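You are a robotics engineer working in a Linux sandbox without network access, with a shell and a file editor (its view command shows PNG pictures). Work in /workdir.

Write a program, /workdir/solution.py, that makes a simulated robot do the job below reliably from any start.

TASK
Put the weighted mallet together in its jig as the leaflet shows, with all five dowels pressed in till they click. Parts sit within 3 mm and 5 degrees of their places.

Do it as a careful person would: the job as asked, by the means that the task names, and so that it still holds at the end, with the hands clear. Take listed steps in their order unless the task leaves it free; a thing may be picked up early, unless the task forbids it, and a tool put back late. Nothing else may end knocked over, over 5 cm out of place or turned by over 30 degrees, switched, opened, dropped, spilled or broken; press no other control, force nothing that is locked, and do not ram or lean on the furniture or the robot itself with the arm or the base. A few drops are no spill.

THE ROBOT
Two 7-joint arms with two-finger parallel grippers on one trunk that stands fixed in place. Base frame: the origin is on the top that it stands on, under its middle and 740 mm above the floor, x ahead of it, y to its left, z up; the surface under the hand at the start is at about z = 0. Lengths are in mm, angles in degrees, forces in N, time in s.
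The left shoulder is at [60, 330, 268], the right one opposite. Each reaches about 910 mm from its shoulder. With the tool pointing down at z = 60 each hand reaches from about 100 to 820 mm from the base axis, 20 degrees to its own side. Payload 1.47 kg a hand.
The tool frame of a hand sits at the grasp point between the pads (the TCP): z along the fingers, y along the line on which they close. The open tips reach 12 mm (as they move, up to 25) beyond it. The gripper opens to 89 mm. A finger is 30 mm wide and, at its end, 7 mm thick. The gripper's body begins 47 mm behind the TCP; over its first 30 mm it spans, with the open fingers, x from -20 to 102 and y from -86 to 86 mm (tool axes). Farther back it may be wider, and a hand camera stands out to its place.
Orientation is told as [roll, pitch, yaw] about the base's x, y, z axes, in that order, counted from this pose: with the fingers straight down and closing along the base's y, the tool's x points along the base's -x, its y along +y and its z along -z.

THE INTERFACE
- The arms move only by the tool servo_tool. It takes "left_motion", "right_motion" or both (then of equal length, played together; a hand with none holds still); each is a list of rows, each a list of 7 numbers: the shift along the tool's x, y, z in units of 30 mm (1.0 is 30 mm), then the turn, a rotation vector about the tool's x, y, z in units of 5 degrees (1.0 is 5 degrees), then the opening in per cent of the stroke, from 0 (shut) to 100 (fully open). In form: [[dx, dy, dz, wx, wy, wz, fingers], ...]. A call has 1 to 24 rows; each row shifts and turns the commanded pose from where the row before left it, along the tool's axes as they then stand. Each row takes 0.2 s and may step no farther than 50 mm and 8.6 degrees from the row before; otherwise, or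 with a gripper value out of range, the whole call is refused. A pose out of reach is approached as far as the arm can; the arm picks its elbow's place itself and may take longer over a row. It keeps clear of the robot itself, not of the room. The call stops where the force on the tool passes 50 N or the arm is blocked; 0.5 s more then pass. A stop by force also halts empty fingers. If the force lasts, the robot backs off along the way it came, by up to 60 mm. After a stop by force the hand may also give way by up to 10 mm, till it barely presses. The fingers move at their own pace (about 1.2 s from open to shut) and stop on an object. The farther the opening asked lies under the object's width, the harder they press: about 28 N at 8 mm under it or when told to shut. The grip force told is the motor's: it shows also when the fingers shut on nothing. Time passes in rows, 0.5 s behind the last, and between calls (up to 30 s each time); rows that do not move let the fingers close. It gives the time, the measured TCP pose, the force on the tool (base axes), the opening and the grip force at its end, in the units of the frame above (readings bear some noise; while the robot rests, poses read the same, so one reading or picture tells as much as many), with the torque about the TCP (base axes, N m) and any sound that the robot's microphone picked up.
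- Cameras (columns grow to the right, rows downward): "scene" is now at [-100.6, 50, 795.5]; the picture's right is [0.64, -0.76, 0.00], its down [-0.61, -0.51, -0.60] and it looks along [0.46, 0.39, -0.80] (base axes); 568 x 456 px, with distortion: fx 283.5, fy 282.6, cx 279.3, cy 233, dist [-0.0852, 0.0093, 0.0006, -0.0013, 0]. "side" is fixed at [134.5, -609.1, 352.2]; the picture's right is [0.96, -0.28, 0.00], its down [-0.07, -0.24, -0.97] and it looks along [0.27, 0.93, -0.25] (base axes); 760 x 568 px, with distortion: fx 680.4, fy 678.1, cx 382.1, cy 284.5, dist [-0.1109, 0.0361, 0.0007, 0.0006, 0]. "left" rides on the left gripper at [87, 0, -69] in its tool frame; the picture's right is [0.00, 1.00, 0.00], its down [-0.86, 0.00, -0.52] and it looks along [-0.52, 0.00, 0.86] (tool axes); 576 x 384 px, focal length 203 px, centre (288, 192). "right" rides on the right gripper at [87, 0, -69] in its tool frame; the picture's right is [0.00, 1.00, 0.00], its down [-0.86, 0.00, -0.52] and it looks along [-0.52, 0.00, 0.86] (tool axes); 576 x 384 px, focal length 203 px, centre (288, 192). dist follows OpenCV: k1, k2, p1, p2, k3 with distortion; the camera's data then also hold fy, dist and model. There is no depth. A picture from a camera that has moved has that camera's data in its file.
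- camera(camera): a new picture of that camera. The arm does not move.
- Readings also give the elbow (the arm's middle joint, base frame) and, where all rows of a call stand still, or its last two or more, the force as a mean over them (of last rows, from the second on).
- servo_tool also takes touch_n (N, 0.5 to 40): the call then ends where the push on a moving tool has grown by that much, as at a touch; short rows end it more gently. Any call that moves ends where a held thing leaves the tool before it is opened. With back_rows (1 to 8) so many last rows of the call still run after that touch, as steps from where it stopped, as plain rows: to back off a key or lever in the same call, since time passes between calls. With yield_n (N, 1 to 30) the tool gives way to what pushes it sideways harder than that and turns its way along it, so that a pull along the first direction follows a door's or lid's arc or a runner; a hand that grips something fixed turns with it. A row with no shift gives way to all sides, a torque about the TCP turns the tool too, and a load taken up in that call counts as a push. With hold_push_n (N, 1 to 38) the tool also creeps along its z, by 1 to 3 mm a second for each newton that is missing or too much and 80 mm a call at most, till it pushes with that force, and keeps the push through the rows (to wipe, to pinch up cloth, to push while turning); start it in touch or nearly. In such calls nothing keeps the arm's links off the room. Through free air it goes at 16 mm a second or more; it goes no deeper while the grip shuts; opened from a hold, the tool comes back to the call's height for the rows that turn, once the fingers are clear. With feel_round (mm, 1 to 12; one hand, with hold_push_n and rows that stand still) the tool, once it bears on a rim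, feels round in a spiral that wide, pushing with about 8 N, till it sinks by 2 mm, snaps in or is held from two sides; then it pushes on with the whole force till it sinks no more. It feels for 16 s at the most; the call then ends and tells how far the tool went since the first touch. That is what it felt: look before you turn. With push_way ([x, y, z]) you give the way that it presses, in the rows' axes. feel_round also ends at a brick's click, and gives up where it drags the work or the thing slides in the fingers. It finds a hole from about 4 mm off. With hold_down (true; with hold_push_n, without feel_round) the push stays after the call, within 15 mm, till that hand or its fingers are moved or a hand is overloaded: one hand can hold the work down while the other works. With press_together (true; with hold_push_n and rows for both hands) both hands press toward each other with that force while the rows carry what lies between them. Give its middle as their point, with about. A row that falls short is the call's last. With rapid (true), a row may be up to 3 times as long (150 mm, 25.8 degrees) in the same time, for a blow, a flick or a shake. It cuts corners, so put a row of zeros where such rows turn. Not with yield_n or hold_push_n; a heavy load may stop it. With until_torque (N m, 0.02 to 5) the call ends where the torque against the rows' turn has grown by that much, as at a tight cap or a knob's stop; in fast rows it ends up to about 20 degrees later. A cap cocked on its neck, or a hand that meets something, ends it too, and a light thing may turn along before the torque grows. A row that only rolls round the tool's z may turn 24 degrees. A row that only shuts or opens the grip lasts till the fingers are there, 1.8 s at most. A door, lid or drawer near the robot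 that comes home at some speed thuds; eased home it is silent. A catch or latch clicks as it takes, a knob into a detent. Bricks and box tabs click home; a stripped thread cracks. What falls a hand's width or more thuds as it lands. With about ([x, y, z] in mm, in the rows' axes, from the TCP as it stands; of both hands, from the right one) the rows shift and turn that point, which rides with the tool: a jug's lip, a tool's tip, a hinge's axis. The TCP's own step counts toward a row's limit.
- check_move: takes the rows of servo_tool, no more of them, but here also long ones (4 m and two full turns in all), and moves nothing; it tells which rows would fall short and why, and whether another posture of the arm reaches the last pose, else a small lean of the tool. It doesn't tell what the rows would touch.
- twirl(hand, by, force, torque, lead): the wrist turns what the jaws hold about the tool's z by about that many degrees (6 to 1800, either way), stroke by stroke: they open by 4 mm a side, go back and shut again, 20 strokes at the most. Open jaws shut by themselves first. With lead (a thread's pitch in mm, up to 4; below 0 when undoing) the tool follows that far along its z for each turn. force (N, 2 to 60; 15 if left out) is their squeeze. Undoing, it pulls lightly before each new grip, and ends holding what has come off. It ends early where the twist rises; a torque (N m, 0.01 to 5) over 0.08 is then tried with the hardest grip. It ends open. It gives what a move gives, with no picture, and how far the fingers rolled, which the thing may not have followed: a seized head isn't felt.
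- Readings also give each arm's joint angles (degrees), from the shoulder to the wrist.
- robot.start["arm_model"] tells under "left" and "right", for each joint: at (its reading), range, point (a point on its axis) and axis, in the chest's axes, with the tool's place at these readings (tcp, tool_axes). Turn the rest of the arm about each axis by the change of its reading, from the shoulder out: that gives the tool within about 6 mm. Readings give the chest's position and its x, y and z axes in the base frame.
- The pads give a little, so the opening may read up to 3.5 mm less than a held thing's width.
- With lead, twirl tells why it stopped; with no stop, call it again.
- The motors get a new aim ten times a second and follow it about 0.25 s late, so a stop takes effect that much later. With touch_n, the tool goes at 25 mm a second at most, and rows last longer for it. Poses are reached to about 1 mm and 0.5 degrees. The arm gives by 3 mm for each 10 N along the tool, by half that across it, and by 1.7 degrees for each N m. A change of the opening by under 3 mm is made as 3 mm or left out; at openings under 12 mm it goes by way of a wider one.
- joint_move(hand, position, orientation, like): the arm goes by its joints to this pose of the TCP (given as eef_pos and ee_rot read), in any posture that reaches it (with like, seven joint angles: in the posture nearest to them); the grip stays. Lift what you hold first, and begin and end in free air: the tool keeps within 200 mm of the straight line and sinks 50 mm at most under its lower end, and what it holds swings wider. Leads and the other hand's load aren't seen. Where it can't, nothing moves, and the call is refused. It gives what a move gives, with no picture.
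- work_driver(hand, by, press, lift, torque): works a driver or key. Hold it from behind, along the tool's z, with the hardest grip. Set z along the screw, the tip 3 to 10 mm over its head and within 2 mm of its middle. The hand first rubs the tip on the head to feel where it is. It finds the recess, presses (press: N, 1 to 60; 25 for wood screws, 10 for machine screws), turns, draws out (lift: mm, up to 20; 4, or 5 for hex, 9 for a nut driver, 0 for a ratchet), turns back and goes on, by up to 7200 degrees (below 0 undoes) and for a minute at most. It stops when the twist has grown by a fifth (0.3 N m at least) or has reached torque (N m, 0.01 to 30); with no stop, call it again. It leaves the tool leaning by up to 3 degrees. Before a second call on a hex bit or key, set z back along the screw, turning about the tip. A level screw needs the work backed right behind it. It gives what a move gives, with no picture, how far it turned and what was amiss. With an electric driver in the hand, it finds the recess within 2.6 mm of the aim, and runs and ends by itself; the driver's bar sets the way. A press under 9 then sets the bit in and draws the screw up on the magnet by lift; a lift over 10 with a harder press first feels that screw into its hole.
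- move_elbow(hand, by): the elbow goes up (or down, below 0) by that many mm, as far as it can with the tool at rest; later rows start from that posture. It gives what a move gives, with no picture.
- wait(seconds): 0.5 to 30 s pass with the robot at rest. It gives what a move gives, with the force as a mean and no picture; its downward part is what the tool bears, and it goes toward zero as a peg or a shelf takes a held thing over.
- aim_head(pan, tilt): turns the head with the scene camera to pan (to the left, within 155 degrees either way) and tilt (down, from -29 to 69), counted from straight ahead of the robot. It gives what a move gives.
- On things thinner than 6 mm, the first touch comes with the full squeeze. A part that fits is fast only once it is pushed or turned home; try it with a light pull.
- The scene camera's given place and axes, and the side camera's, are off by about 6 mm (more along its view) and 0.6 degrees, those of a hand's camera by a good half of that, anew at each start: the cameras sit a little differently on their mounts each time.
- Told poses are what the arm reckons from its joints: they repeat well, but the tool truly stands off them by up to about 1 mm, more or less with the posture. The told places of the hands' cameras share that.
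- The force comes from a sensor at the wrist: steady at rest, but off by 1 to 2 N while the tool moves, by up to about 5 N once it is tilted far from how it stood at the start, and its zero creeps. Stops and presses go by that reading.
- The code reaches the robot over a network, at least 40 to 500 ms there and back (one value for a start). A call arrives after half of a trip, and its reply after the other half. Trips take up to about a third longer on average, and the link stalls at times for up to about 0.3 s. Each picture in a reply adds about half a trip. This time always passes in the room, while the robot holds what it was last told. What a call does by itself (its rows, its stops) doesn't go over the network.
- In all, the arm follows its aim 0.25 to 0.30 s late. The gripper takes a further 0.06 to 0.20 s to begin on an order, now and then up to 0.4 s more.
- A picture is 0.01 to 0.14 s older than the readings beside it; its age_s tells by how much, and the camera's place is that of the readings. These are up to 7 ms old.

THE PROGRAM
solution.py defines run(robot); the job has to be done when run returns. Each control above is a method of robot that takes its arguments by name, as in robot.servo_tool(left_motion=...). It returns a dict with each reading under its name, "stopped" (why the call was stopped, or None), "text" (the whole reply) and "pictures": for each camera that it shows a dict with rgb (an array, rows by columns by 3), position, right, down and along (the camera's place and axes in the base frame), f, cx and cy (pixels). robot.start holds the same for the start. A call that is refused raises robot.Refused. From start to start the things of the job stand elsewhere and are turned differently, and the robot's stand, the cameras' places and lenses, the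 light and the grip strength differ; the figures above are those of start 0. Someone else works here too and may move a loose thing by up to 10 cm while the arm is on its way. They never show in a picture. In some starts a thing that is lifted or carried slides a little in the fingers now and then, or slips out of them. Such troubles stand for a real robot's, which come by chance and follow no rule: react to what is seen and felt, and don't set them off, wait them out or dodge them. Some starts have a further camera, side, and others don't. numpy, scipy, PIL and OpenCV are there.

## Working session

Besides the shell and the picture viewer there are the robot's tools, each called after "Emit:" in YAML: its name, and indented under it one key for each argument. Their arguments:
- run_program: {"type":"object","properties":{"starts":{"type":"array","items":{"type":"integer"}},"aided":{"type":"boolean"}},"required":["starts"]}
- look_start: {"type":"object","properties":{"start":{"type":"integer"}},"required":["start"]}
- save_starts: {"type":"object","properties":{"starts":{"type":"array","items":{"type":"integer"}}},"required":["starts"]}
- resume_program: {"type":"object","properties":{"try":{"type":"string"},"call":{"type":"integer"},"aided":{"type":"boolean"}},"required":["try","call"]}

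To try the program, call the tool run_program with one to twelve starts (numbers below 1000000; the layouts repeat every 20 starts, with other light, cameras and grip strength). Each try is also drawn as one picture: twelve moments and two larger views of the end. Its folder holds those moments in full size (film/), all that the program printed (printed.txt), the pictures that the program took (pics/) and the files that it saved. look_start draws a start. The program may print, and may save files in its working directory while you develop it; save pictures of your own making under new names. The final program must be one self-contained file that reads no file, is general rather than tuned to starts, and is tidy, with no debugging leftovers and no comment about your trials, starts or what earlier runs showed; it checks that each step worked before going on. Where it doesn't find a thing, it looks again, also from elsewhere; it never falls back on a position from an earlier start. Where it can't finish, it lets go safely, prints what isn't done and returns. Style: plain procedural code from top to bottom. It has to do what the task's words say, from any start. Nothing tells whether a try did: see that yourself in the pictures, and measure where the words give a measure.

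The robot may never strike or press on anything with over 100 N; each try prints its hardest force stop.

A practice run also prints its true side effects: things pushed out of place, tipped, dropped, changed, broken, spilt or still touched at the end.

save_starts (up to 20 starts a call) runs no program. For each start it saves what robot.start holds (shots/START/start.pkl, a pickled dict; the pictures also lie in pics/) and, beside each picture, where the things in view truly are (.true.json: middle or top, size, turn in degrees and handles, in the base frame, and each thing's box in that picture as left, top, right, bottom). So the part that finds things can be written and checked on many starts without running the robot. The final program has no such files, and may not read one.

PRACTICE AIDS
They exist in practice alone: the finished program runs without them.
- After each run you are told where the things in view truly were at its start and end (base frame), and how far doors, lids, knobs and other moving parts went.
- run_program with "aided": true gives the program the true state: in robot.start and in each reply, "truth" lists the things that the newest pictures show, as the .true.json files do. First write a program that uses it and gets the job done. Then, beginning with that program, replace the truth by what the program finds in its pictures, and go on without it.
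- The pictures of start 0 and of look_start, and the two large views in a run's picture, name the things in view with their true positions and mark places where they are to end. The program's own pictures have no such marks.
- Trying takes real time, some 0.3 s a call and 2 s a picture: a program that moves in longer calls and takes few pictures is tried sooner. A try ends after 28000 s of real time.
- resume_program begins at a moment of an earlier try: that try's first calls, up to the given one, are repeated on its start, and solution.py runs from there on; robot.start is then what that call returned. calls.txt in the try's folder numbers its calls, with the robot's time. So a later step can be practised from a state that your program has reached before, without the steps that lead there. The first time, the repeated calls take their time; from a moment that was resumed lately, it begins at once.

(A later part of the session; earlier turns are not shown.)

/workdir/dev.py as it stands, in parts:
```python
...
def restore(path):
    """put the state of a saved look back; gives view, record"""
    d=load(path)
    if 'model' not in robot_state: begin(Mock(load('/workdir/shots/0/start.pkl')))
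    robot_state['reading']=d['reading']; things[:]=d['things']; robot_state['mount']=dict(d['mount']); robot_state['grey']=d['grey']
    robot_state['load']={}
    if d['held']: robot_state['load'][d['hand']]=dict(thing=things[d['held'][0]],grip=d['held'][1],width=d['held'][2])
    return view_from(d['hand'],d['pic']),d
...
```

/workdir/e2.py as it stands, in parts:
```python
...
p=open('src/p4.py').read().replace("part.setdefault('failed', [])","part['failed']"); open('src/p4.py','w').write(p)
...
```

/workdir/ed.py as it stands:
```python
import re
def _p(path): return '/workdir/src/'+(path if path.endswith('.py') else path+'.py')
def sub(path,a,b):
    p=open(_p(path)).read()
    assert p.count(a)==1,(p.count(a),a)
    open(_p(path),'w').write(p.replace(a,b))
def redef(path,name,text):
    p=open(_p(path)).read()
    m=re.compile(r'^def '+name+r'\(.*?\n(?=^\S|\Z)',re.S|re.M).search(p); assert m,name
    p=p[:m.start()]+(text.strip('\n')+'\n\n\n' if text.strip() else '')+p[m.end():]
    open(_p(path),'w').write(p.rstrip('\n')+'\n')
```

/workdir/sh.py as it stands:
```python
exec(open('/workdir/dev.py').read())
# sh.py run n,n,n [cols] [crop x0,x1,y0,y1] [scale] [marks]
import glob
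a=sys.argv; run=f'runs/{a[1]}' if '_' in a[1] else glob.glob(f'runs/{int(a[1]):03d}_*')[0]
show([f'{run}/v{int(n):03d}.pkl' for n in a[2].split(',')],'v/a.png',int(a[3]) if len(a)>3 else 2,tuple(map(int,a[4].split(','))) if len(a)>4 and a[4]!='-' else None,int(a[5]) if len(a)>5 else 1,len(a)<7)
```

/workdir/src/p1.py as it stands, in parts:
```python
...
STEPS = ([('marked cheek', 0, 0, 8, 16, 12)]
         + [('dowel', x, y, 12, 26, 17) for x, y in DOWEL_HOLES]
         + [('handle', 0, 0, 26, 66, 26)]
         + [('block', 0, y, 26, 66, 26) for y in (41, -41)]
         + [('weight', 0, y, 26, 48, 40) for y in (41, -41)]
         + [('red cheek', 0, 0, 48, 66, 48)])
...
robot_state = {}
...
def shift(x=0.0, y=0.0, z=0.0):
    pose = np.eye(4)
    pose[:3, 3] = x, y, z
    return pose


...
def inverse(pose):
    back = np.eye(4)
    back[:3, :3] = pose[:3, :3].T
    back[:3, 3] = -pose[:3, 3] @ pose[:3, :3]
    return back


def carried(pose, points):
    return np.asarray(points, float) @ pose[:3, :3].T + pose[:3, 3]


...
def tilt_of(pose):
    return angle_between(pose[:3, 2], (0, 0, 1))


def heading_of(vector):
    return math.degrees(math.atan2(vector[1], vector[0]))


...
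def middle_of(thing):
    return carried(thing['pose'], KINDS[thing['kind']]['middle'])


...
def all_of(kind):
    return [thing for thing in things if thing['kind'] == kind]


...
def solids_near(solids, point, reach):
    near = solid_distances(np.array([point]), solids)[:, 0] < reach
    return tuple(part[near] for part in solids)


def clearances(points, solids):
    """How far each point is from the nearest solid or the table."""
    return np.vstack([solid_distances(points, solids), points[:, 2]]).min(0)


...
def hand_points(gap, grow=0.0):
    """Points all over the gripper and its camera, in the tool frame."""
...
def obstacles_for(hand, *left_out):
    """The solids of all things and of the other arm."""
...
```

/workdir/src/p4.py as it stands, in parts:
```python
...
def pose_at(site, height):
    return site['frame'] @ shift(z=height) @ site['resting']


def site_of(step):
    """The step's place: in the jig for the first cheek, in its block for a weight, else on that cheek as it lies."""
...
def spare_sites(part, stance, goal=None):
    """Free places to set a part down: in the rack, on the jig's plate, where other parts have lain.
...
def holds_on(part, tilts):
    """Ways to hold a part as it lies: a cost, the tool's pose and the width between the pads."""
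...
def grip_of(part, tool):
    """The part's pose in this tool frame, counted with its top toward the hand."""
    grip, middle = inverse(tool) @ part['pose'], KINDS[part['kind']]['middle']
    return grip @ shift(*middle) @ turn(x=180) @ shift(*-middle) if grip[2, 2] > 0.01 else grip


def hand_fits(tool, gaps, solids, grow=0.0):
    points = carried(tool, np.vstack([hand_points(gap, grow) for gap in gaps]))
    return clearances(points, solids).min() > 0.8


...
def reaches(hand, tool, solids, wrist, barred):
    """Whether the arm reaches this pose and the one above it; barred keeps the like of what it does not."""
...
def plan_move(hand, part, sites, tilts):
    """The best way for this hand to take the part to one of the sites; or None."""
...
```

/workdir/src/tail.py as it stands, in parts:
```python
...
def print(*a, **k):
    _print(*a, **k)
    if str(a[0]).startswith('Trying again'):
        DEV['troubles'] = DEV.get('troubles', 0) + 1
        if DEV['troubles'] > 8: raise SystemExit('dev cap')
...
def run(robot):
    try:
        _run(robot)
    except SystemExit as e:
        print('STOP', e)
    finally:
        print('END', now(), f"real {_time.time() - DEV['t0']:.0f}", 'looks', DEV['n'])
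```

```bash
cd /workdir; for r in 011_start1 011_start2 011_start12; do grep -A16 -E "pick left spare \[3.*w 10" runs/$r/printed.txt | grep -E "pick|grip|servo|lowered|Trying" | sed 's/stopped in row.*//; s/ reg \[[^]]*\]//' | cut -c1-170; done | grep -v "met something" | head -90
```

```text
  pick left spare [344.0, -32.0, 4.0] head 75 tilt 45 w 10+12 tcp [-26.3, 0.0, 19.9]
  grip 0.63 d [-1.4, 0.1, 0.5] rot [0.0, 0.0, -0.0] dowel [344.2, -31.5, 109.7] yaw 90.4 tilt 0.1 | err [0.2, 2.5, -0.3] ttilt 180
  grip 0.70 d [-0.6, 0.1, 0.4] rot [0.0, 0.0, -0.0] dowel [344.3, -31.2, 54.5] yaw 90.4 tilt 0.2 | err [0.3, 2.8, -0.5] ttilt 180
  grip 0.69 d [-0.2, 0.0, 0.1] rot [0.0, -0.0, 0.0] dowel [344.7, -31.9, 54.4] yaw 90.4 tilt 0.1 | err [-0.3, 3.1, -0.6] ttilt 180
  grip 0.71 d [-0.1, 0.1, 0.1] rot [0.0, -0.0, 0.0] dowel [343.7, -32.1, 53.5] yaw 89.8 tilt 0.6 | err [-0.3, 2.9, -0.5] ttilt 180
    servo [345.0, -60.9, 53.1] aim [344.8, -60.6, 42.4] F [0.1, -0.2, 0.9] gap 9.9  
    servo [344.4, -61.3, 46.6] aim [345.9, -61.5, 43.3] F [0.5, -0.6, 0.7] gap 9.9  
  lowered True height 9.3 (release 6, entry 16)
Trying again, as the dowel is not where it was.
  pick left spare [308.0, 12.0, 4.0] head -89 tilt 45 w 10+12 tcp [-24.6, 0.0, 11.0]
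  grip 0.72 d [-0.1, -0.3, 1.6] rot [-0.0, 1.5, -0.0] dowel [309.4, 11.8, 108.1] yaw 0.4 tilt 1.2 | err [-0.6, -0.2, 1.1] ttilt 1
  grip 0.65 d [-0.1, -0.1, -1.0] rot [0.0, -0.9, 0.0] dowel [307.5, 11.5, 55.0] yaw 0.5 tilt 0.6 | err [-1.5, 0.5, 2.0] ttilt 1
    servo [283.3, 11.6, 64.0] aim [283.3, 11.3, 53.7] F [-0.1, -0.1, -0.1] gap 9.5  
  lowered True height -3.1 (release 6, entry 16)
  pick left final head 0 tilt 0 w 10+20 tcp [0.0, 0.0, 58.0]
  grip 0.82 d [-0.0, 0.0, 0.8] rot [0.0, -0.1, 0.0] dowel [465.0, 151.1, 108.5] yaw 0.3 tilt 0.1 | err [0.0, 0.1, 0.5] ttilt 0
  grip 0.74 d [0.2, 0.1, -0.0] rot [0.0, 0.3, 0.0] dowel [465.3, 150.2, 60.5] yaw 0.3 tilt 0.2 | err [-0.7, 0.2, 0.5] ttilt 0
    servo [465.0, 149.3, 83.2] aim [464.4, 149.7, 76.2] F [0.0, -0.2, -0.3] gap 9.9  
  pick left spare [307.0, 211.0, 4.0] head -90 tilt 45 w 10+12 tcp [-26.3, 0.0, 34.1]
    servo [454.2, -82.5, 38.2] aim [453.8, -82.6, 31.2] F [-0.9, 0.7, 0.9] gap 22.6  
  pick left spare [307.0, 211.0, 4.0] head -90 tilt 45 w 10+12 tcp [-26.3, -0.0, 43.0]
    servo [453.9, -73.5, 38.2] aim [453.5, -73.8, 31.2] F [-0.5, 0.4, 0.8] gap 21.8  
  pick left spare [307.0, 211.0, 4.0] head -90 tilt 45 w 10+12 tcp [-26.3, 0.0, 51.9]
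    servo [454.2, -66.0, 38.2] aim [453.6, -66.4, 31.5] F [-0.9, 0.6, 0.9] gap 21.8  
  pick left spare [307.0, 211.0, 4.0] head -7 tilt 15 w 10+20 tcp [-26.3, -0.2, 34.1]
  grip 0.59 d [-0.6, 0.0, 2.3] rot [0.0, -0.0, -0.0] dowel [306.9, 208.6, 107.3] yaw -90.1 tilt 0.2 | err [-1.1, -3.4, 0.3] ttilt 177
  grip 0.72 d [-0.8, -0.0, 0.5] rot [0.0, 0.0, -0.0] dowel [307.2, 210.1, 53.9] yaw -90.1 tilt 0.3 | err [-0.8, -3.9, -0.1] ttilt 177
  grip 0.69 d [-0.3, -0.0, 0.3] rot [0.0, 0.0, -0.0] dowel [306.7, 210.5, 53.7] yaw -90.1 tilt 0.2 | err [-0.3, -4.5, -0.3] ttilt 177
  grip 0.71 d [-0.1, 0.0, 0.1] rot [0.0, 0.0, -0.0] dowel [307.4, 212.0, 54.3] yaw -89.6 tilt 0.2 | err [-0.6, -5.0, 0.3] ttilt 177
    servo [307.7, 241.4, 54.6] aim [307.3, 241.8, 45.5] F [-0.6, 0.6, 0.9] gap 10.0  
    servo [306.7, 243.7, 48.2] aim [307.2, 243.3, 44.7] F [-0.3, -0.4, 0.7] gap 10.0  
  lowered True height 9.4 (release 6, entry 16)
Trying again, as the dowel is not where it was.
  pick left spare [343.0, 167.0, 4.0] head -89 tilt 45 w 10+20 tcp [-26.3, 0.0, 34.1]
  grip 0.54 d [0.1, -0.2, -1.7] rot [-0.0, 6.2, -0.0] dowel [342.9, 165.4, 109.6] yaw 90.1 tilt 6.3 | err [-1.1, -2.6, 0.6] ttilt 1
  grip 0.65 d [-1.3, -0.1, 0.7] rot [-0.0, 0.4, 0.0] dowel [343.4, 169.5, 55.0] yaw 90.3 tilt 0.4 | err [-0.6, -1.5, -0.0] ttilt 6
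  grip 0.69 d [-0.5, -0.1, 0.4] rot [-0.0, 0.1, 0.0] dowel [343.1, 168.0, 53.5] yaw 89.7 tilt 0.2 | err [-0.9, -1.0, 0.5] ttilt 7
    servo [343.3, 140.1, 49.7] aim [343.1, 140.1, 38.5] F [-0.6, -0.4, 0.2] gap 9.6  
Trying again, as the dowel slipped out of the fingers.
  pick left spare [307.0, 211.0, 4.0] head -82 tilt 45 w 10+12 tcp [-26.3, 0.0, 34.1]
  grip 0.56 d [0.5, 0.1, -0.4] rot [0.0, -0.0, 0.0] dowel [307.0, 212.0, 108.9] yaw -89.9 tilt 0.1 | err [-1.0, 0.0, -1.1] ttilt 179
  grip 0.62 d [-0.6, -0.1, 0.4] rot [0.0, -14.1, -0.0] dowel [306.8, 210.6, 53.6] yaw -89.9 tilt 14.0 | err [-1.2, -0.4, -1.4] ttilt 179
  grip 0.69 d [-0.4, 0.0, 0.3] rot [-0.0, -0.2, -0.0] dowel [307.4, 210.8, 54.2] yaw -89.9 tilt 0.5 | err [-0.6, -1.2, -0.8] ttilt 166
    servo [307.5, 236.6, 58.8] aim [307.3, 235.8, 50.3] F [-0.4, 0.0, 1.1] gap 10.0  
    servo [307.1, 239.2, 52.0] aim [307.4, 238.3, 50.1] F [0.5, -0.6, 1.5] gap 10.0  
  lowered True height 7.8 (release 6, entry 16)
Trying again, as the dowel is not where it was.
  pick left spare [307.0, 211.0, 4.0] head -63 tilt 45 w 10+12 tcp [-26.3, -0.0, 19.9]
  grip 0.72 d [1.2, 0.0, 1.7] rot [0.0, 6.8, 0.0] dowel [306.4, 208.9, 109.1] yaw -89.8 tilt 7.0 | err [-0.6, -3.1, -0.9] ttilt 180
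  grip 0.71 d [0.3, -0.1, -0.2] rot [0.0, 0.4, -0.0] dowel [307.6, 211.3, 54.2] yaw -90.1 tilt 0.3 | err [-0.4, -3.7, -0.8] ttilt 173
    servo [308.2, 239.7, 56.3] aim [307.4, 239.3, 47.1] F [-0.5, 0.1, 1.1] gap 10.0  
    servo [308.7, 240.0, 49.6] aim [308.6, 240.4, 46.7] F [-0.7, 0.1, 1.1] gap 10.0  
  lowered True height 8.8 (release 6, entry 16)
Trying again, as the dowel is not where it was.
  pick left spare [343.0, 167.0, 4.0] head 90 tilt 45 w 10+20 tcp [-26.3, -0.0, 19.9]
Trying again, as the fingers did not close on the dowel.
  pick left final head 5 tilt 0 w 32+20 tcp [-88.0, 0.0, 31.6]
Trying again, as the handle slipped out of the fingers.
  pick left spare [308.0, 112.0, 4.0] head -90 tilt 45 w 10+12 tcp [-26.3, 0.0, 43.0]
    servo [454.3, -168.4, 38.7] aim [453.9, -168.5, 30.7] F [-1.0, -0.1, 1.0] gap 22.0  
  pick left spare [308.0, 112.0, 4.0] head -91 tilt 45 w 10+12 tcp [-26.3, 0.0, 34.1]
    servo [453.9, -175.7, 38.6] aim [453.3, -176.6, 31.2] F [-0.9, -0.1, 0.8] gap 22.4  
  pick left spare [308.0, 112.0, 4.0] head 89 tilt 45 w 10+12 tcp [-26.3, 0.0, 43.0]
    servo [455.4, -163.3, 38.5] aim [454.7, -163.9, 30.6] F [-0.5, 0.1, 0.6] gap 22.0  
  pick left spare [380.0, 111.0, 4.0] head -66 tilt 45 w 10+12 tcp [-26.3, 0.0, 34.1]
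    servo [552.0, 328.3, 33.0] aim [552.0, 327.4, 30.9] F [-1.3, -0.1, 0.4] gap 22.0  
  pick left spare [344.0, 68.0, 4.0] head 114 tilt 45 w 10+12 tcp [-26.3, 0.0, 34.1]
  grip 0.78 d [-0.3, 0.1, -1.1] rot [0.0, 0.2, -0.0] dowel [343.6, 66.8, 109.4] yaw 89.8 tilt 0.4 | err [-0.4, -0.2, 1.4] ttilt 180
  grip 0.76 d [0.8, 0.0, 3.2] rot [0.0, 5.7, 0.0] dowel [343.6, 70.4, 52.7] yaw 89.9 tilt 5.7 | err [-0.4, 2.4, -0.3] ttilt 180
  grip 0.81 d [-0.1, 0.0, 0.4] rot [0.0, 0.2, 0.0] dowel [343.6, 67.9, 53.6] yaw 89.8 tilt 0.3 | err [-0.4, 1.9, -1.4] ttilt 174
    servo [343.7, 39.8, 56.9] aim [343.2, 40.1, 48.8] F [-0.3, 0.1, 0.5] gap 9.7  
  lowered True height 6.3 (release 6, entry 16)
Trying again, as the dowel is not where it was.
  pick left spare [380.0, 111.0, 4.0] head -89 tilt 45 w 10+12 tcp [-26.3, 0.0, 19.9]
  grip 0.78 d [0.1, 0.1, 0.3] rot [0.0, 0.1, -0.0] dowel [379.2, 110.7, 109.2] yaw -90.2 tilt 0.3 | err [-0.8, -0.3, -0.8] ttilt 0
  grip 0.75 d [0.1, 0.0, -0.3] rot [0.0, -0.1, 0.0] dowel [379.7, 112.3, 53.9] yaw -90.2 tilt 0.4 | err [-0.3, -0.7, -0.1] ttilt 0
    servo [380.9, 137.9, 51.6] aim [380.6, 137.9, 44.0] F [-0.4, -0.1, -0.5] gap 9.9  
    servo [380.0, 141.1, 40.1] aim [380.6, 137.9, 51.6] F [-0.4, 0.4, 0.4] gap 9.7  FEEL 
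  lowered True height 2.4 (release 6, entry 16)
  pick left final head 0 tilt 0 w 10+20 tcp [0.0, 0.0, 58.0]
  grip 0.76 d [0.1, 0.1, 0.4] rot [-0.0, 0.2, 0.0] dowel [465.8, 249.1, 108.3] yaw -90.0 tilt 0.2 | err [-0.2, 0.1, 0.3] ttilt 1
  grip 0.74 d [0.2, 0.0, -0.0] rot [-0.0, 0.4, 0.0] dowel [466.3, 251.3, 60.3] yaw -90.0 tilt 0.6 | err [0.3, -0.7, 0.3] ttilt 1
  pick left spare [344.0, 68.0, 4.0] head -59 tilt 26 w 10+20 tcp [-25.3, 7.3, 19.9]
  grip 0.81 d [0.2, 0.1, 0.3] rot [-0.0, -0.6, -0.0] dowel [344.2, 68.2, 109.3] yaw 74.9 tilt 0.7 | err [0.2, 0.2, -0.7] ttilt 179
  grip 0.75 d [0.0, 0.0, -0.1] rot [-0.0, -0.1, 0.0] dowel [342.8, 68.1, 54.2] yaw 74.7 tilt 0.2 | err [-0.2, 0.1, -0.8] ttilt 180
  grip 0.75 d [0.1, 0.0, -0.0] rot [-0.0, 0.1, -0.0] dowel [343.1, 67.2, 54.2] yaw 74.6 tilt 0.4 | err [0.1, 0.2, -0.8] ttilt 179
  lowered True height 6.7 (release 6, entry 16)
  pick left final head 0 tilt 0 w 10+20 tcp [0.0, 0.0, 58.0]
  grip 0.71 d [-0.1, 0.1, 0.1] rot [-0.1, -0.2, -0.0] dowel [485.3, 290.1, 108.8] yaw 75.1 tilt 0.4 | err [1.3, -0.9, 0.8] ttilt 179
  grip 0.76 d [0.1, 0.0, -0.1] rot [-0.0, 0.1, 0.0] dowel [485.2, 292.2, 59.5] yaw 74.7 tilt 0.3 | err [1.2, -0.8, 0.5] ttilt 180
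```

```bash
cd /workdir; grep -n "look" runs/011_start12/printed.txt | grep line_up | tail -22 | head -3; cat > t10.py <<'E'
exec(open('/workdir/dev.py').read())
import cProfile,pstats
v,d=restore('runs/011_start12/v340.pkl'); robot_state['spots']=[np.array(p,float) for p in ((240,547,0),(298,385,0),(441,514,0),(385,-67,0),(479,33,0),(508,-72,0),(252,-37,0))]
part=[t for t in all_of('weight') if not t.get('fixed')][0]; print(middle_of(part),tilt_of(part['pose']),d['tag']); part['failed']=[]; part['lost']=False
site=site_of(STEPS[10])
t0=time.time(); sites=spare_sites(part,shift(),site); print(time.time()-t0,[(s['frame'][:3,3].round(),len(s['spins'])) for s in sites])
def f():
  for tilts in ((45,-45,35,-35,55,-55),(60,-60,30,-30)):
    t0=time.time(); p=plan_move('left',part,sites,tilts); print(time.time()-t0,p and (p['tool'].round(2),p['site']['frame'][:3,3]))
cProfile.run('f()','/tmp/prof'); pstats.Stats('/tmp/prof').sort_stats('cumtime').print_stats(14)
E
python t10.py 2>&1 | cut -c1-150 | grep -v "^$"
```

```text
863:    look 342 line_up_over [3730s]
865:    look 343 line_up_over [3763s]
867:    look 344 line_up_over [3797s]
[343.76139744 196.51289278  26.        ] 90.0 ['line_up_over', 'do_step', 'do_step']
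7.66594672203064 [(array([355., 196.,  16.]), 0), (array([355., 304.,  16.]), 8), (array([240., 547.,   0.]), 8), (array([298., 385.,   0.]), 8), (arr
39.07798194885254 None
25.246533155441284 None
Fri Dec 25 18:43:59 2026    /tmp/prof
         3565916 function calls in 64.325 seconds
   Ordered by: cumulative time
   List reduced from 162 to 14 due to restriction <14>
   ncalls  tottime  percall  cumtime  percall filename:lineno(function)
        1    0.000    0.000   64.325   64.325 {built-in method builtins.exec}
        1    0.000    0.000   64.325   64.325 <string>:1(<module>)
        1    0.000    0.000   64.325   64.325 /workdir/t10.py:7(f)
        2    0.073    0.036   64.324   32.162 sol:1239(plan_move)
    15363    0.148    0.000   53.575    0.003 sol:1202(hand_fits)
    16059    0.322    0.000   52.593    0.003 sol:269(clearances)
    18397   23.958    0.001   51.400    0.003 sol:253(solid_distances)
      292    0.346    0.001   41.564    0.142 sol:1222(setting_for)
   124389   25.873    0.000   25.873    0.000 {method 'reduce' of 'numpy.ufunc' objects}
    35548    0.080    0.000   18.400    0.001 {method 'max' of 'numpy.ndarray' objects}
      736    0.029    0.000    9.796    0.013 sol:1211(reaches)
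      351    0.020    0.000    7.172    0.020 sol:372(posture_for)
```

```bash
cd /workdir; python - <<'E'
from ed import sub, redef
redef('p1','solid_distances','''def solid_distances(points, solids):
    """For each solid, the distances of the points from it."""
    frames, halves, radii = solids
    x, y, z = (np.abs(frames[:, :3, :3] @ points.T + frames[:, :3, 3:]) - halves[..., None]).transpose(1, 0, 2)
    sideways = corner_distance(x + radii[:, None], y + radii[:, None]) - radii[:, None]
    return corner_distance(sideways, z)
''')
sub('p1','def solid_distances(','''def corner_distance(a, b):
    """How far a point is outside a square corner, from how far it is beyond each of its sides."""
    return np.sqrt(np.maximum(a, 0) ** 2 + np.maximum(b, 0) ** 2) + np.minimum(np.maximum(a, b), 0)


def solid_distances(''')
redef('p4','hand_fits','''def hand_fits(tool, gaps, solids, grow=0.0):
    points = carried(tool, np.vstack([hand_points(gap, grow) for gap in gaps]))
    if points[:, 2].min() < 0.8:
        return False
    solids = solids_near(solids, carried(tool, (20, 0, -75)), 160)
    return all(clearances(points[first::5], solids).min() > 0.8 for first in range(5))
''')
E
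cat >> t10.py <<'E'
solids=obstacles_for('left',part); near=solids_near(solids,middle_of(part),300)
for tilts in ((45,-45),(60,-60,30,-30)):
  for c,tool,w in holds_on(part,tilts):
    if w!=20 or c>12: continue
    grip=grip_of(part,tool); a=hand_fits(tool,[w+5],near)
    if not a: continue
    r=[reaches('left',tool,solids,k,set()) for k in (0,1,-1)]
    s=sites[2]; low=pose_at(s,0)@inverse(grip); pts=carried(low,hand_points(w,1.5))
    print('%.1f'%c,'head %.0f'%heading_of(tool[:3,0]),'cam up %.2f'%tool[2,0],r,'place: cam up %.2f'%low[2,0],'lowest',pts[pts[:,2].argmin()][2].round(1),hand_points(w,1.5)[pts[:,2].argmin()].round())
E
python t10.py 2>&1 | cut -c1-150 | grep -v "^$" | grep -v -E "^ +[0-9]"
```

```text
[343.76139744 196.51289278  26.        ] 90.0 ['line_up_over', 'do_step', 'do_step']
1.540370225906372 [(array([355., 196.,  16.]), 0), (array([355., 304.,  16.]), 8), (array([240., 547.,   0.]), 8), (array([298., 385.,   0.]), 8), (ar
8.270103931427002 None
5.667207956314087 None
Fri Dec 25 18:44:35 2026    /tmp/prof
   Ordered by: cumulative time
   List reduced from 164 to 14 due to restriction <14>
   ncalls  tottime  percall  cumtime  percall filename:lineno(function)
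0.6 head 89 cam up 0.71 [True, True, False] place: cam up -0.71 lowest -11.8 [ 16. -19.  25.]
1.8 head 89 cam up 0.71 [True, True, False] place: cam up -0.71 lowest -11.8 [ 16. -19.  25.]
2.6 head 89 cam up 0.71 [True, True, False] place: cam up -0.71 lowest -17.1 [ 16. -19.  25.]
3.8 head 89 cam up 0.71 [True, True, False] place: cam up -0.71 lowest -17.1 [ 16. -19.  25.]
2.6 head 89 cam up 0.71 [True, True, False] place: cam up -0.71 lowest -6.5 [ 16. -19.  25.]
3.8 head 89 cam up 0.71 [True, True, False] place: cam up -0.71 lowest -6.5 [ 16. -19.  25.]
4.6 head 89 cam up 0.71 [True, True, False] place: cam up -0.71 lowest -22.3 [ 16. -19.  25.]
5.8 head 89 cam up 0.71 [True, True, False] place: cam up -0.71 lowest -22.3 [ 16. -19.  25.]
4.6 head 89 cam up 0.71 [True, True, False] place: cam up -0.71 lowest -1.2 [ 16. -19.  25.]
5.8 head 89 cam up 0.71 [True, True, False] place: cam up -0.71 lowest -1.2 [ 16. -19.  25.]
0.6 head 89 cam up -0.71 [False, False, False] place: cam up 0.71 lowest -11.8 [-16.  10.  25.]
1.8 head 89 cam up -0.71 [False, False, False] place: cam up 0.71 lowest -11.8 [-16.  10.  25.]
2.6 head 89 cam up -0.71 [False, False, False] place: cam up 0.71 lowest -6.5 [-16.  10.  25.]
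3.8 head 89 cam up -0.71 [False, False, False] place: cam up 0.71 lowest -6.5 [-16.  10.  25.]
2.6 head 89 cam up -0.71 [False, False, False] place: cam up 0.71 lowest -17.1 [-16.  10.  25.]
3.8 head 89 cam up -0.71 [False, False, False] place: cam up 0.71 lowest -17.1 [-16.  10.  25.]
4.6 head 89 cam up -0.71 [False, False, False] place: cam up 0.71 lowest -1.2 [-16.  10.  25.]
5.8 head 89 cam up -0.71 [False, False, False] place: cam up 0.71 lowest -1.2 [-16.  10.  25.]
4.6 head 89 cam up -0.71 [False, False, False] place: cam up 0.71 lowest -22.3 [-16.  10.  25.]
5.8 head 89 cam up -0.71 [False, False, False] place: cam up 0.71 lowest -22.3 [-16.  10.  25.]
0.6 head -91 cam up 0.71 [False, False, False] place: cam up -0.71 lowest -11.8 [16. 10. 25.]
1.8 head -91 cam up 0.71 [False, False, False] place: cam up -0.71 lowest -11.8 [16. 10. 25.]
2.6 head -91 cam up 0.71 [False, False, False] place: cam up -0.71 lowest -17.1 [16. 10. 25.]
3.8 head -91 cam up 0.71 [False, False, False] place: cam up -0.71 lowest -17.1 [16. 10. 25.]
2.6 head -91 cam up 0.71 [False, False, False] place: cam up -0.71 lowest -6.5 [16. 10. 25.]
3.8 head -91 cam up 0.71 [False, False, False] place: cam up -0.71 lowest -6.5 [16. 10. 25.]
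4.6 head -91 cam up 0.71 [False, False, False] place: cam up -0.71 lowest -22.3 [16. 10. 25.]
5.8 head -91 cam up 0.71 [False, False, False] place: cam up -0.71 lowest -22.3 [16. 10. 25.]
4.6 head -91 cam up 0.71 [False, False, False] place: cam up -0.71 lowest -1.2 [16. 10. 25.]
5.8 head -91 cam up 0.71 [False, False, False] place: cam up -0.71 lowest -1.2 [16. 10. 25.]
0.6 head -91 cam up -0.71 [True, True, False] place: cam up 0.71 lowest -11.8 [-16.  10.  25.]
1.8 head -91 cam up -0.71 [True, True, False] place: cam up 0.71 lowest -11.8 [-16.  10.  25.]
2.6 head -91 cam up -0.71 [True, True, False] place: cam up 0.71 lowest -6.5 [-16.  10.  25.]
3.8 head -91 cam up -0.71 [True, True, False] place: cam up 0.71 lowest -6.5 [-16.  10.  25.]
2.6 head -91 cam up -0.71 [True, True, False] place: cam up 0.71 lowest -17.1 [-16.  10.  25.]
3.8 head -91 cam up -0.71 [True, True, False] place: cam up 0.71 lowest -17.1 [-16.  10.  25.]
4.6 head -91 cam up -0.71 [True, True, False] place: cam up 0.71 lowest -1.2 [-16.  10.  25.]
5.8 head -91 cam up -0.71 [True, True, False] place: cam up 0.71 lowest -1.2 [-16.  10.  25.]
4.6 head -91 cam up -0.71 [True, True, False] place: cam up 0.71 lowest -22.3 [-16.  10.  25.]
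5.8 head -91 cam up -0.71 [True, True, False] place: cam up 0.71 lowest -22.3 [-16.  10.  25.]
0.6 head 89 cam up 0.87 [True, True, False] place: cam up -0.50 lowest -10.7 [ 16. -19.  25.]
1.8 head 89 cam up 0.87 [True, True, False] place: cam up -0.50 lowest -10.7 [ 16. -19.  25.]
2.6 head 89 cam up 0.87 [True, True, False] place: cam up -0.50 lowest -16.0 [ 16. -19.  25.]
3.8 head 89 cam up 0.87 [True, True, False] place: cam up -0.50 lowest -16.0 [ 16. -19.  25.]
2.6 head 89 cam up 0.87 [True, True, False] place: cam up -0.50 lowest -5.5 [ 16. -19.  25.]
3.8 head 89 cam up 0.87 [True, True, False] place: cam up -0.50 lowest -5.5 [ 16. -19.  25.]
4.6 head 89 cam up 0.87 [True, True, False] place: cam up -0.50 lowest -21.3 [ 16. -19.  25.]
5.8 head 89 cam up 0.87 [True, True, False] place: cam up -0.50 lowest -21.3 [ 16. -19.  25.]
4.6 head 89 cam up 0.87 [True, True, False] place: cam up -0.50 lowest -0.2 [ 16. -19.  25.]
5.8 head 89 cam up 0.87 [True, True, False] place: cam up -0.50 lowest -0.2 [ 16. -19.  25.]
8.1 head 89 cam up 0.50 [True, True, False] place: cam up -0.87 lowest -40.7 [103. -25. -66.]
9.3 head 89 cam up 0.50 [True, True, False] place: cam up -0.87 lowest -40.7 [103. -25. -66.]
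10.1 head 89 cam up 0.50 [True, True, False] place: cam up -0.87 lowest -45.9 [103. -25. -66.]
11.3 head 89 cam up 0.50 [True, True, False] place: cam up -0.87 lowest -45.9 [103. -25. -66.]
10.1 head 89 cam up 0.50 [True, True, False] place: cam up -0.87 lowest -35.4 [103. -25. -66.]
11.3 head 89 cam up 0.50 [True, True, False] place: cam up -0.87 lowest -35.4 [103. -25. -66.]
8.1 head 89 cam up -0.50 [True, False, True] place: cam up 0.87 lowest -11.3 [-16.  10.  25.]
9.3 head 89 cam up -0.50 [True, False, True] place: cam up 0.87 lowest -11.3 [-16.  10.  25.]
10.1 head 89 cam up -0.50 [True, False, True] place: cam up 0.87 lowest -6.0 [-16.  10.  25.]
11.3 head 89 cam up -0.50 [True, False, True] place: cam up 0.87 lowest -6.0 [-16.  10.  25.]
10.1 head 89 cam up -0.50 [True, False, True] place: cam up 0.87 lowest -16.6 [-16.  10.  25.]
11.3 head 89 cam up -0.50 [True, False, True] place: cam up 0.87 lowest -16.6 [-16.  10.  25.]
1.8 head -91 cam up 0.87 [False, False, False] place: cam up -0.50 lowest -10.7 [16. 10. 25.]
2.6 head -91 cam up 0.87 [False, False, False] place: cam up -0.50 lowest -16.0 [16. 10. 25.]
3.8 head -91 cam up 0.87 [False, False, False] place: cam up -0.50 lowest -16.0 [16. 10. 25.]
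4.6 head -91 cam up 0.87 [False, False, False] place: cam up -0.50 lowest -21.3 [16. 10. 25.]
5.8 head -91 cam up 0.87 [False, False, False] place: cam up -0.50 lowest -21.3 [16. 10. 25.]
8.1 head -91 cam up 0.50 [True, False, True] place: cam up -0.87 lowest -40.7 [103. -25. -66.]
9.3 head -91 cam up 0.50 [True, False, True] place: cam up -0.87 lowest -40.7 [103. -25. -66.]
10.1 head -91 cam up 0.50 [True, False, True] place: cam up -0.87 lowest -45.9 [103. -25. -66.]
11.3 head -91 cam up 0.50 [True, False, True] place: cam up -0.87 lowest -45.9 [103. -25. -66.]
10.1 head -91 cam up 0.50 [True, False, True] place: cam up -0.87 lowest -35.4 [103. -25. -66.]
11.3 head -91 cam up 0.50 [True, False, True] place: cam up -0.87 lowest -35.4 [103. -25. -66.]
8.1 head -91 cam up -0.50 [True, True, False] place: cam up 0.87 lowest -11.3 [-16.  10.  25.]
9.3 head -91 cam up -0.50 [True, True, False] place: cam up 0.87 lowest -11.3 [-16.  10.  25.]
10.1 head -91 cam up -0.50 [True, True, False] place: cam up 0.87 lowest -6.0 [-16.  10.  25.]
11.3 head -91 cam up -0.50 [True, True, False] place: cam up 0.87 lowest -6.0 [-16.  10.  25.]
10.1 head -91 cam up -0.50 [True, True, False] place: cam up 0.87 lowest -16.6 [-16.  10.  25.]
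11.3 head -91 cam up -0.50 [True, True, False] place: cam up 0.87 lowest -16.6 [-16.  10.  25.]
```

```bash
cd /workdir; grep -n -A22 "DROP share 1.00 at \[19" runs/011_start2/printed.txt | grep -E "anyhow|seek" | cut -c1-150; head -22 runs/011_start5/printed.txt | grep -E "scores|look"; python sh.py 011_start5 1,2,3,4,5,6 2 - 1
```

```text
214-  seek dowel [483.6, 309.3, 108.8] yaw 0.2 tilt 0.1 | err [37.6, 0.3, 69.8] ttilt 0 [749s]
218-  anyhow 150 0.44 (3 views) dowel [525.1, 307.6, 16.7] yaw -160.5 tilt 53.4 | err [1.1, -0.4, 0.7] ttilt 117
219-  anyhow 150 0.19 (3 views) dowel [374.7, 198.1, 25.0] yaw 0.1 tilt 90.0 | err [-71.3, -110.9, -14.0] ttilt 0
223-  anyhow 24 0.33 (3 views) dowel [523.6, 307.9, 16.8] yaw 172.9 tilt 59.6 | err [-0.4, -0.1, 0.8] ttilt 117
224-  anyhow 24 0.02 (3 views) dowel [483.9, 309.1, 37.9] yaw 0.2 tilt 0.1 | err [37.9, 0.1, -1.1] ttilt 0
228-  anyhow 24 0.08 (3 views) dowel [343.2, 167.7, 31.5] yaw 0.0 tilt 0.1 | err [-102.8, -141.3, -7.5] ttilt 0
229-  anyhow 24 0.07 (3 views) dowel [379.3, 211.7, 31.4] yaw 0.0 tilt 0.1 | err [-66.7, -97.3, -7.6] ttilt 0
   scores [0.48, 0.37, 0.33]
   scores [0.46, 0.3, 0.3]
    look 1 look_at [20s]
    look 2 look_at [24s]
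    look 3 look_at [28s]
    look 4 look_at [37s]
    look 5 look_at [48s]
    look 6 look_at [52s]
   scores [0.82, 0.21, 0.0]
   scores [0.87, 0.44, 0.41]
   scores [0.74, 0.55, 0.49]
   scores [0.79, 0.37, 0.31]
   scores [0.31, 0.3]
   scores [0.81, 0.78]
   scores [0.78, 0.0]
```

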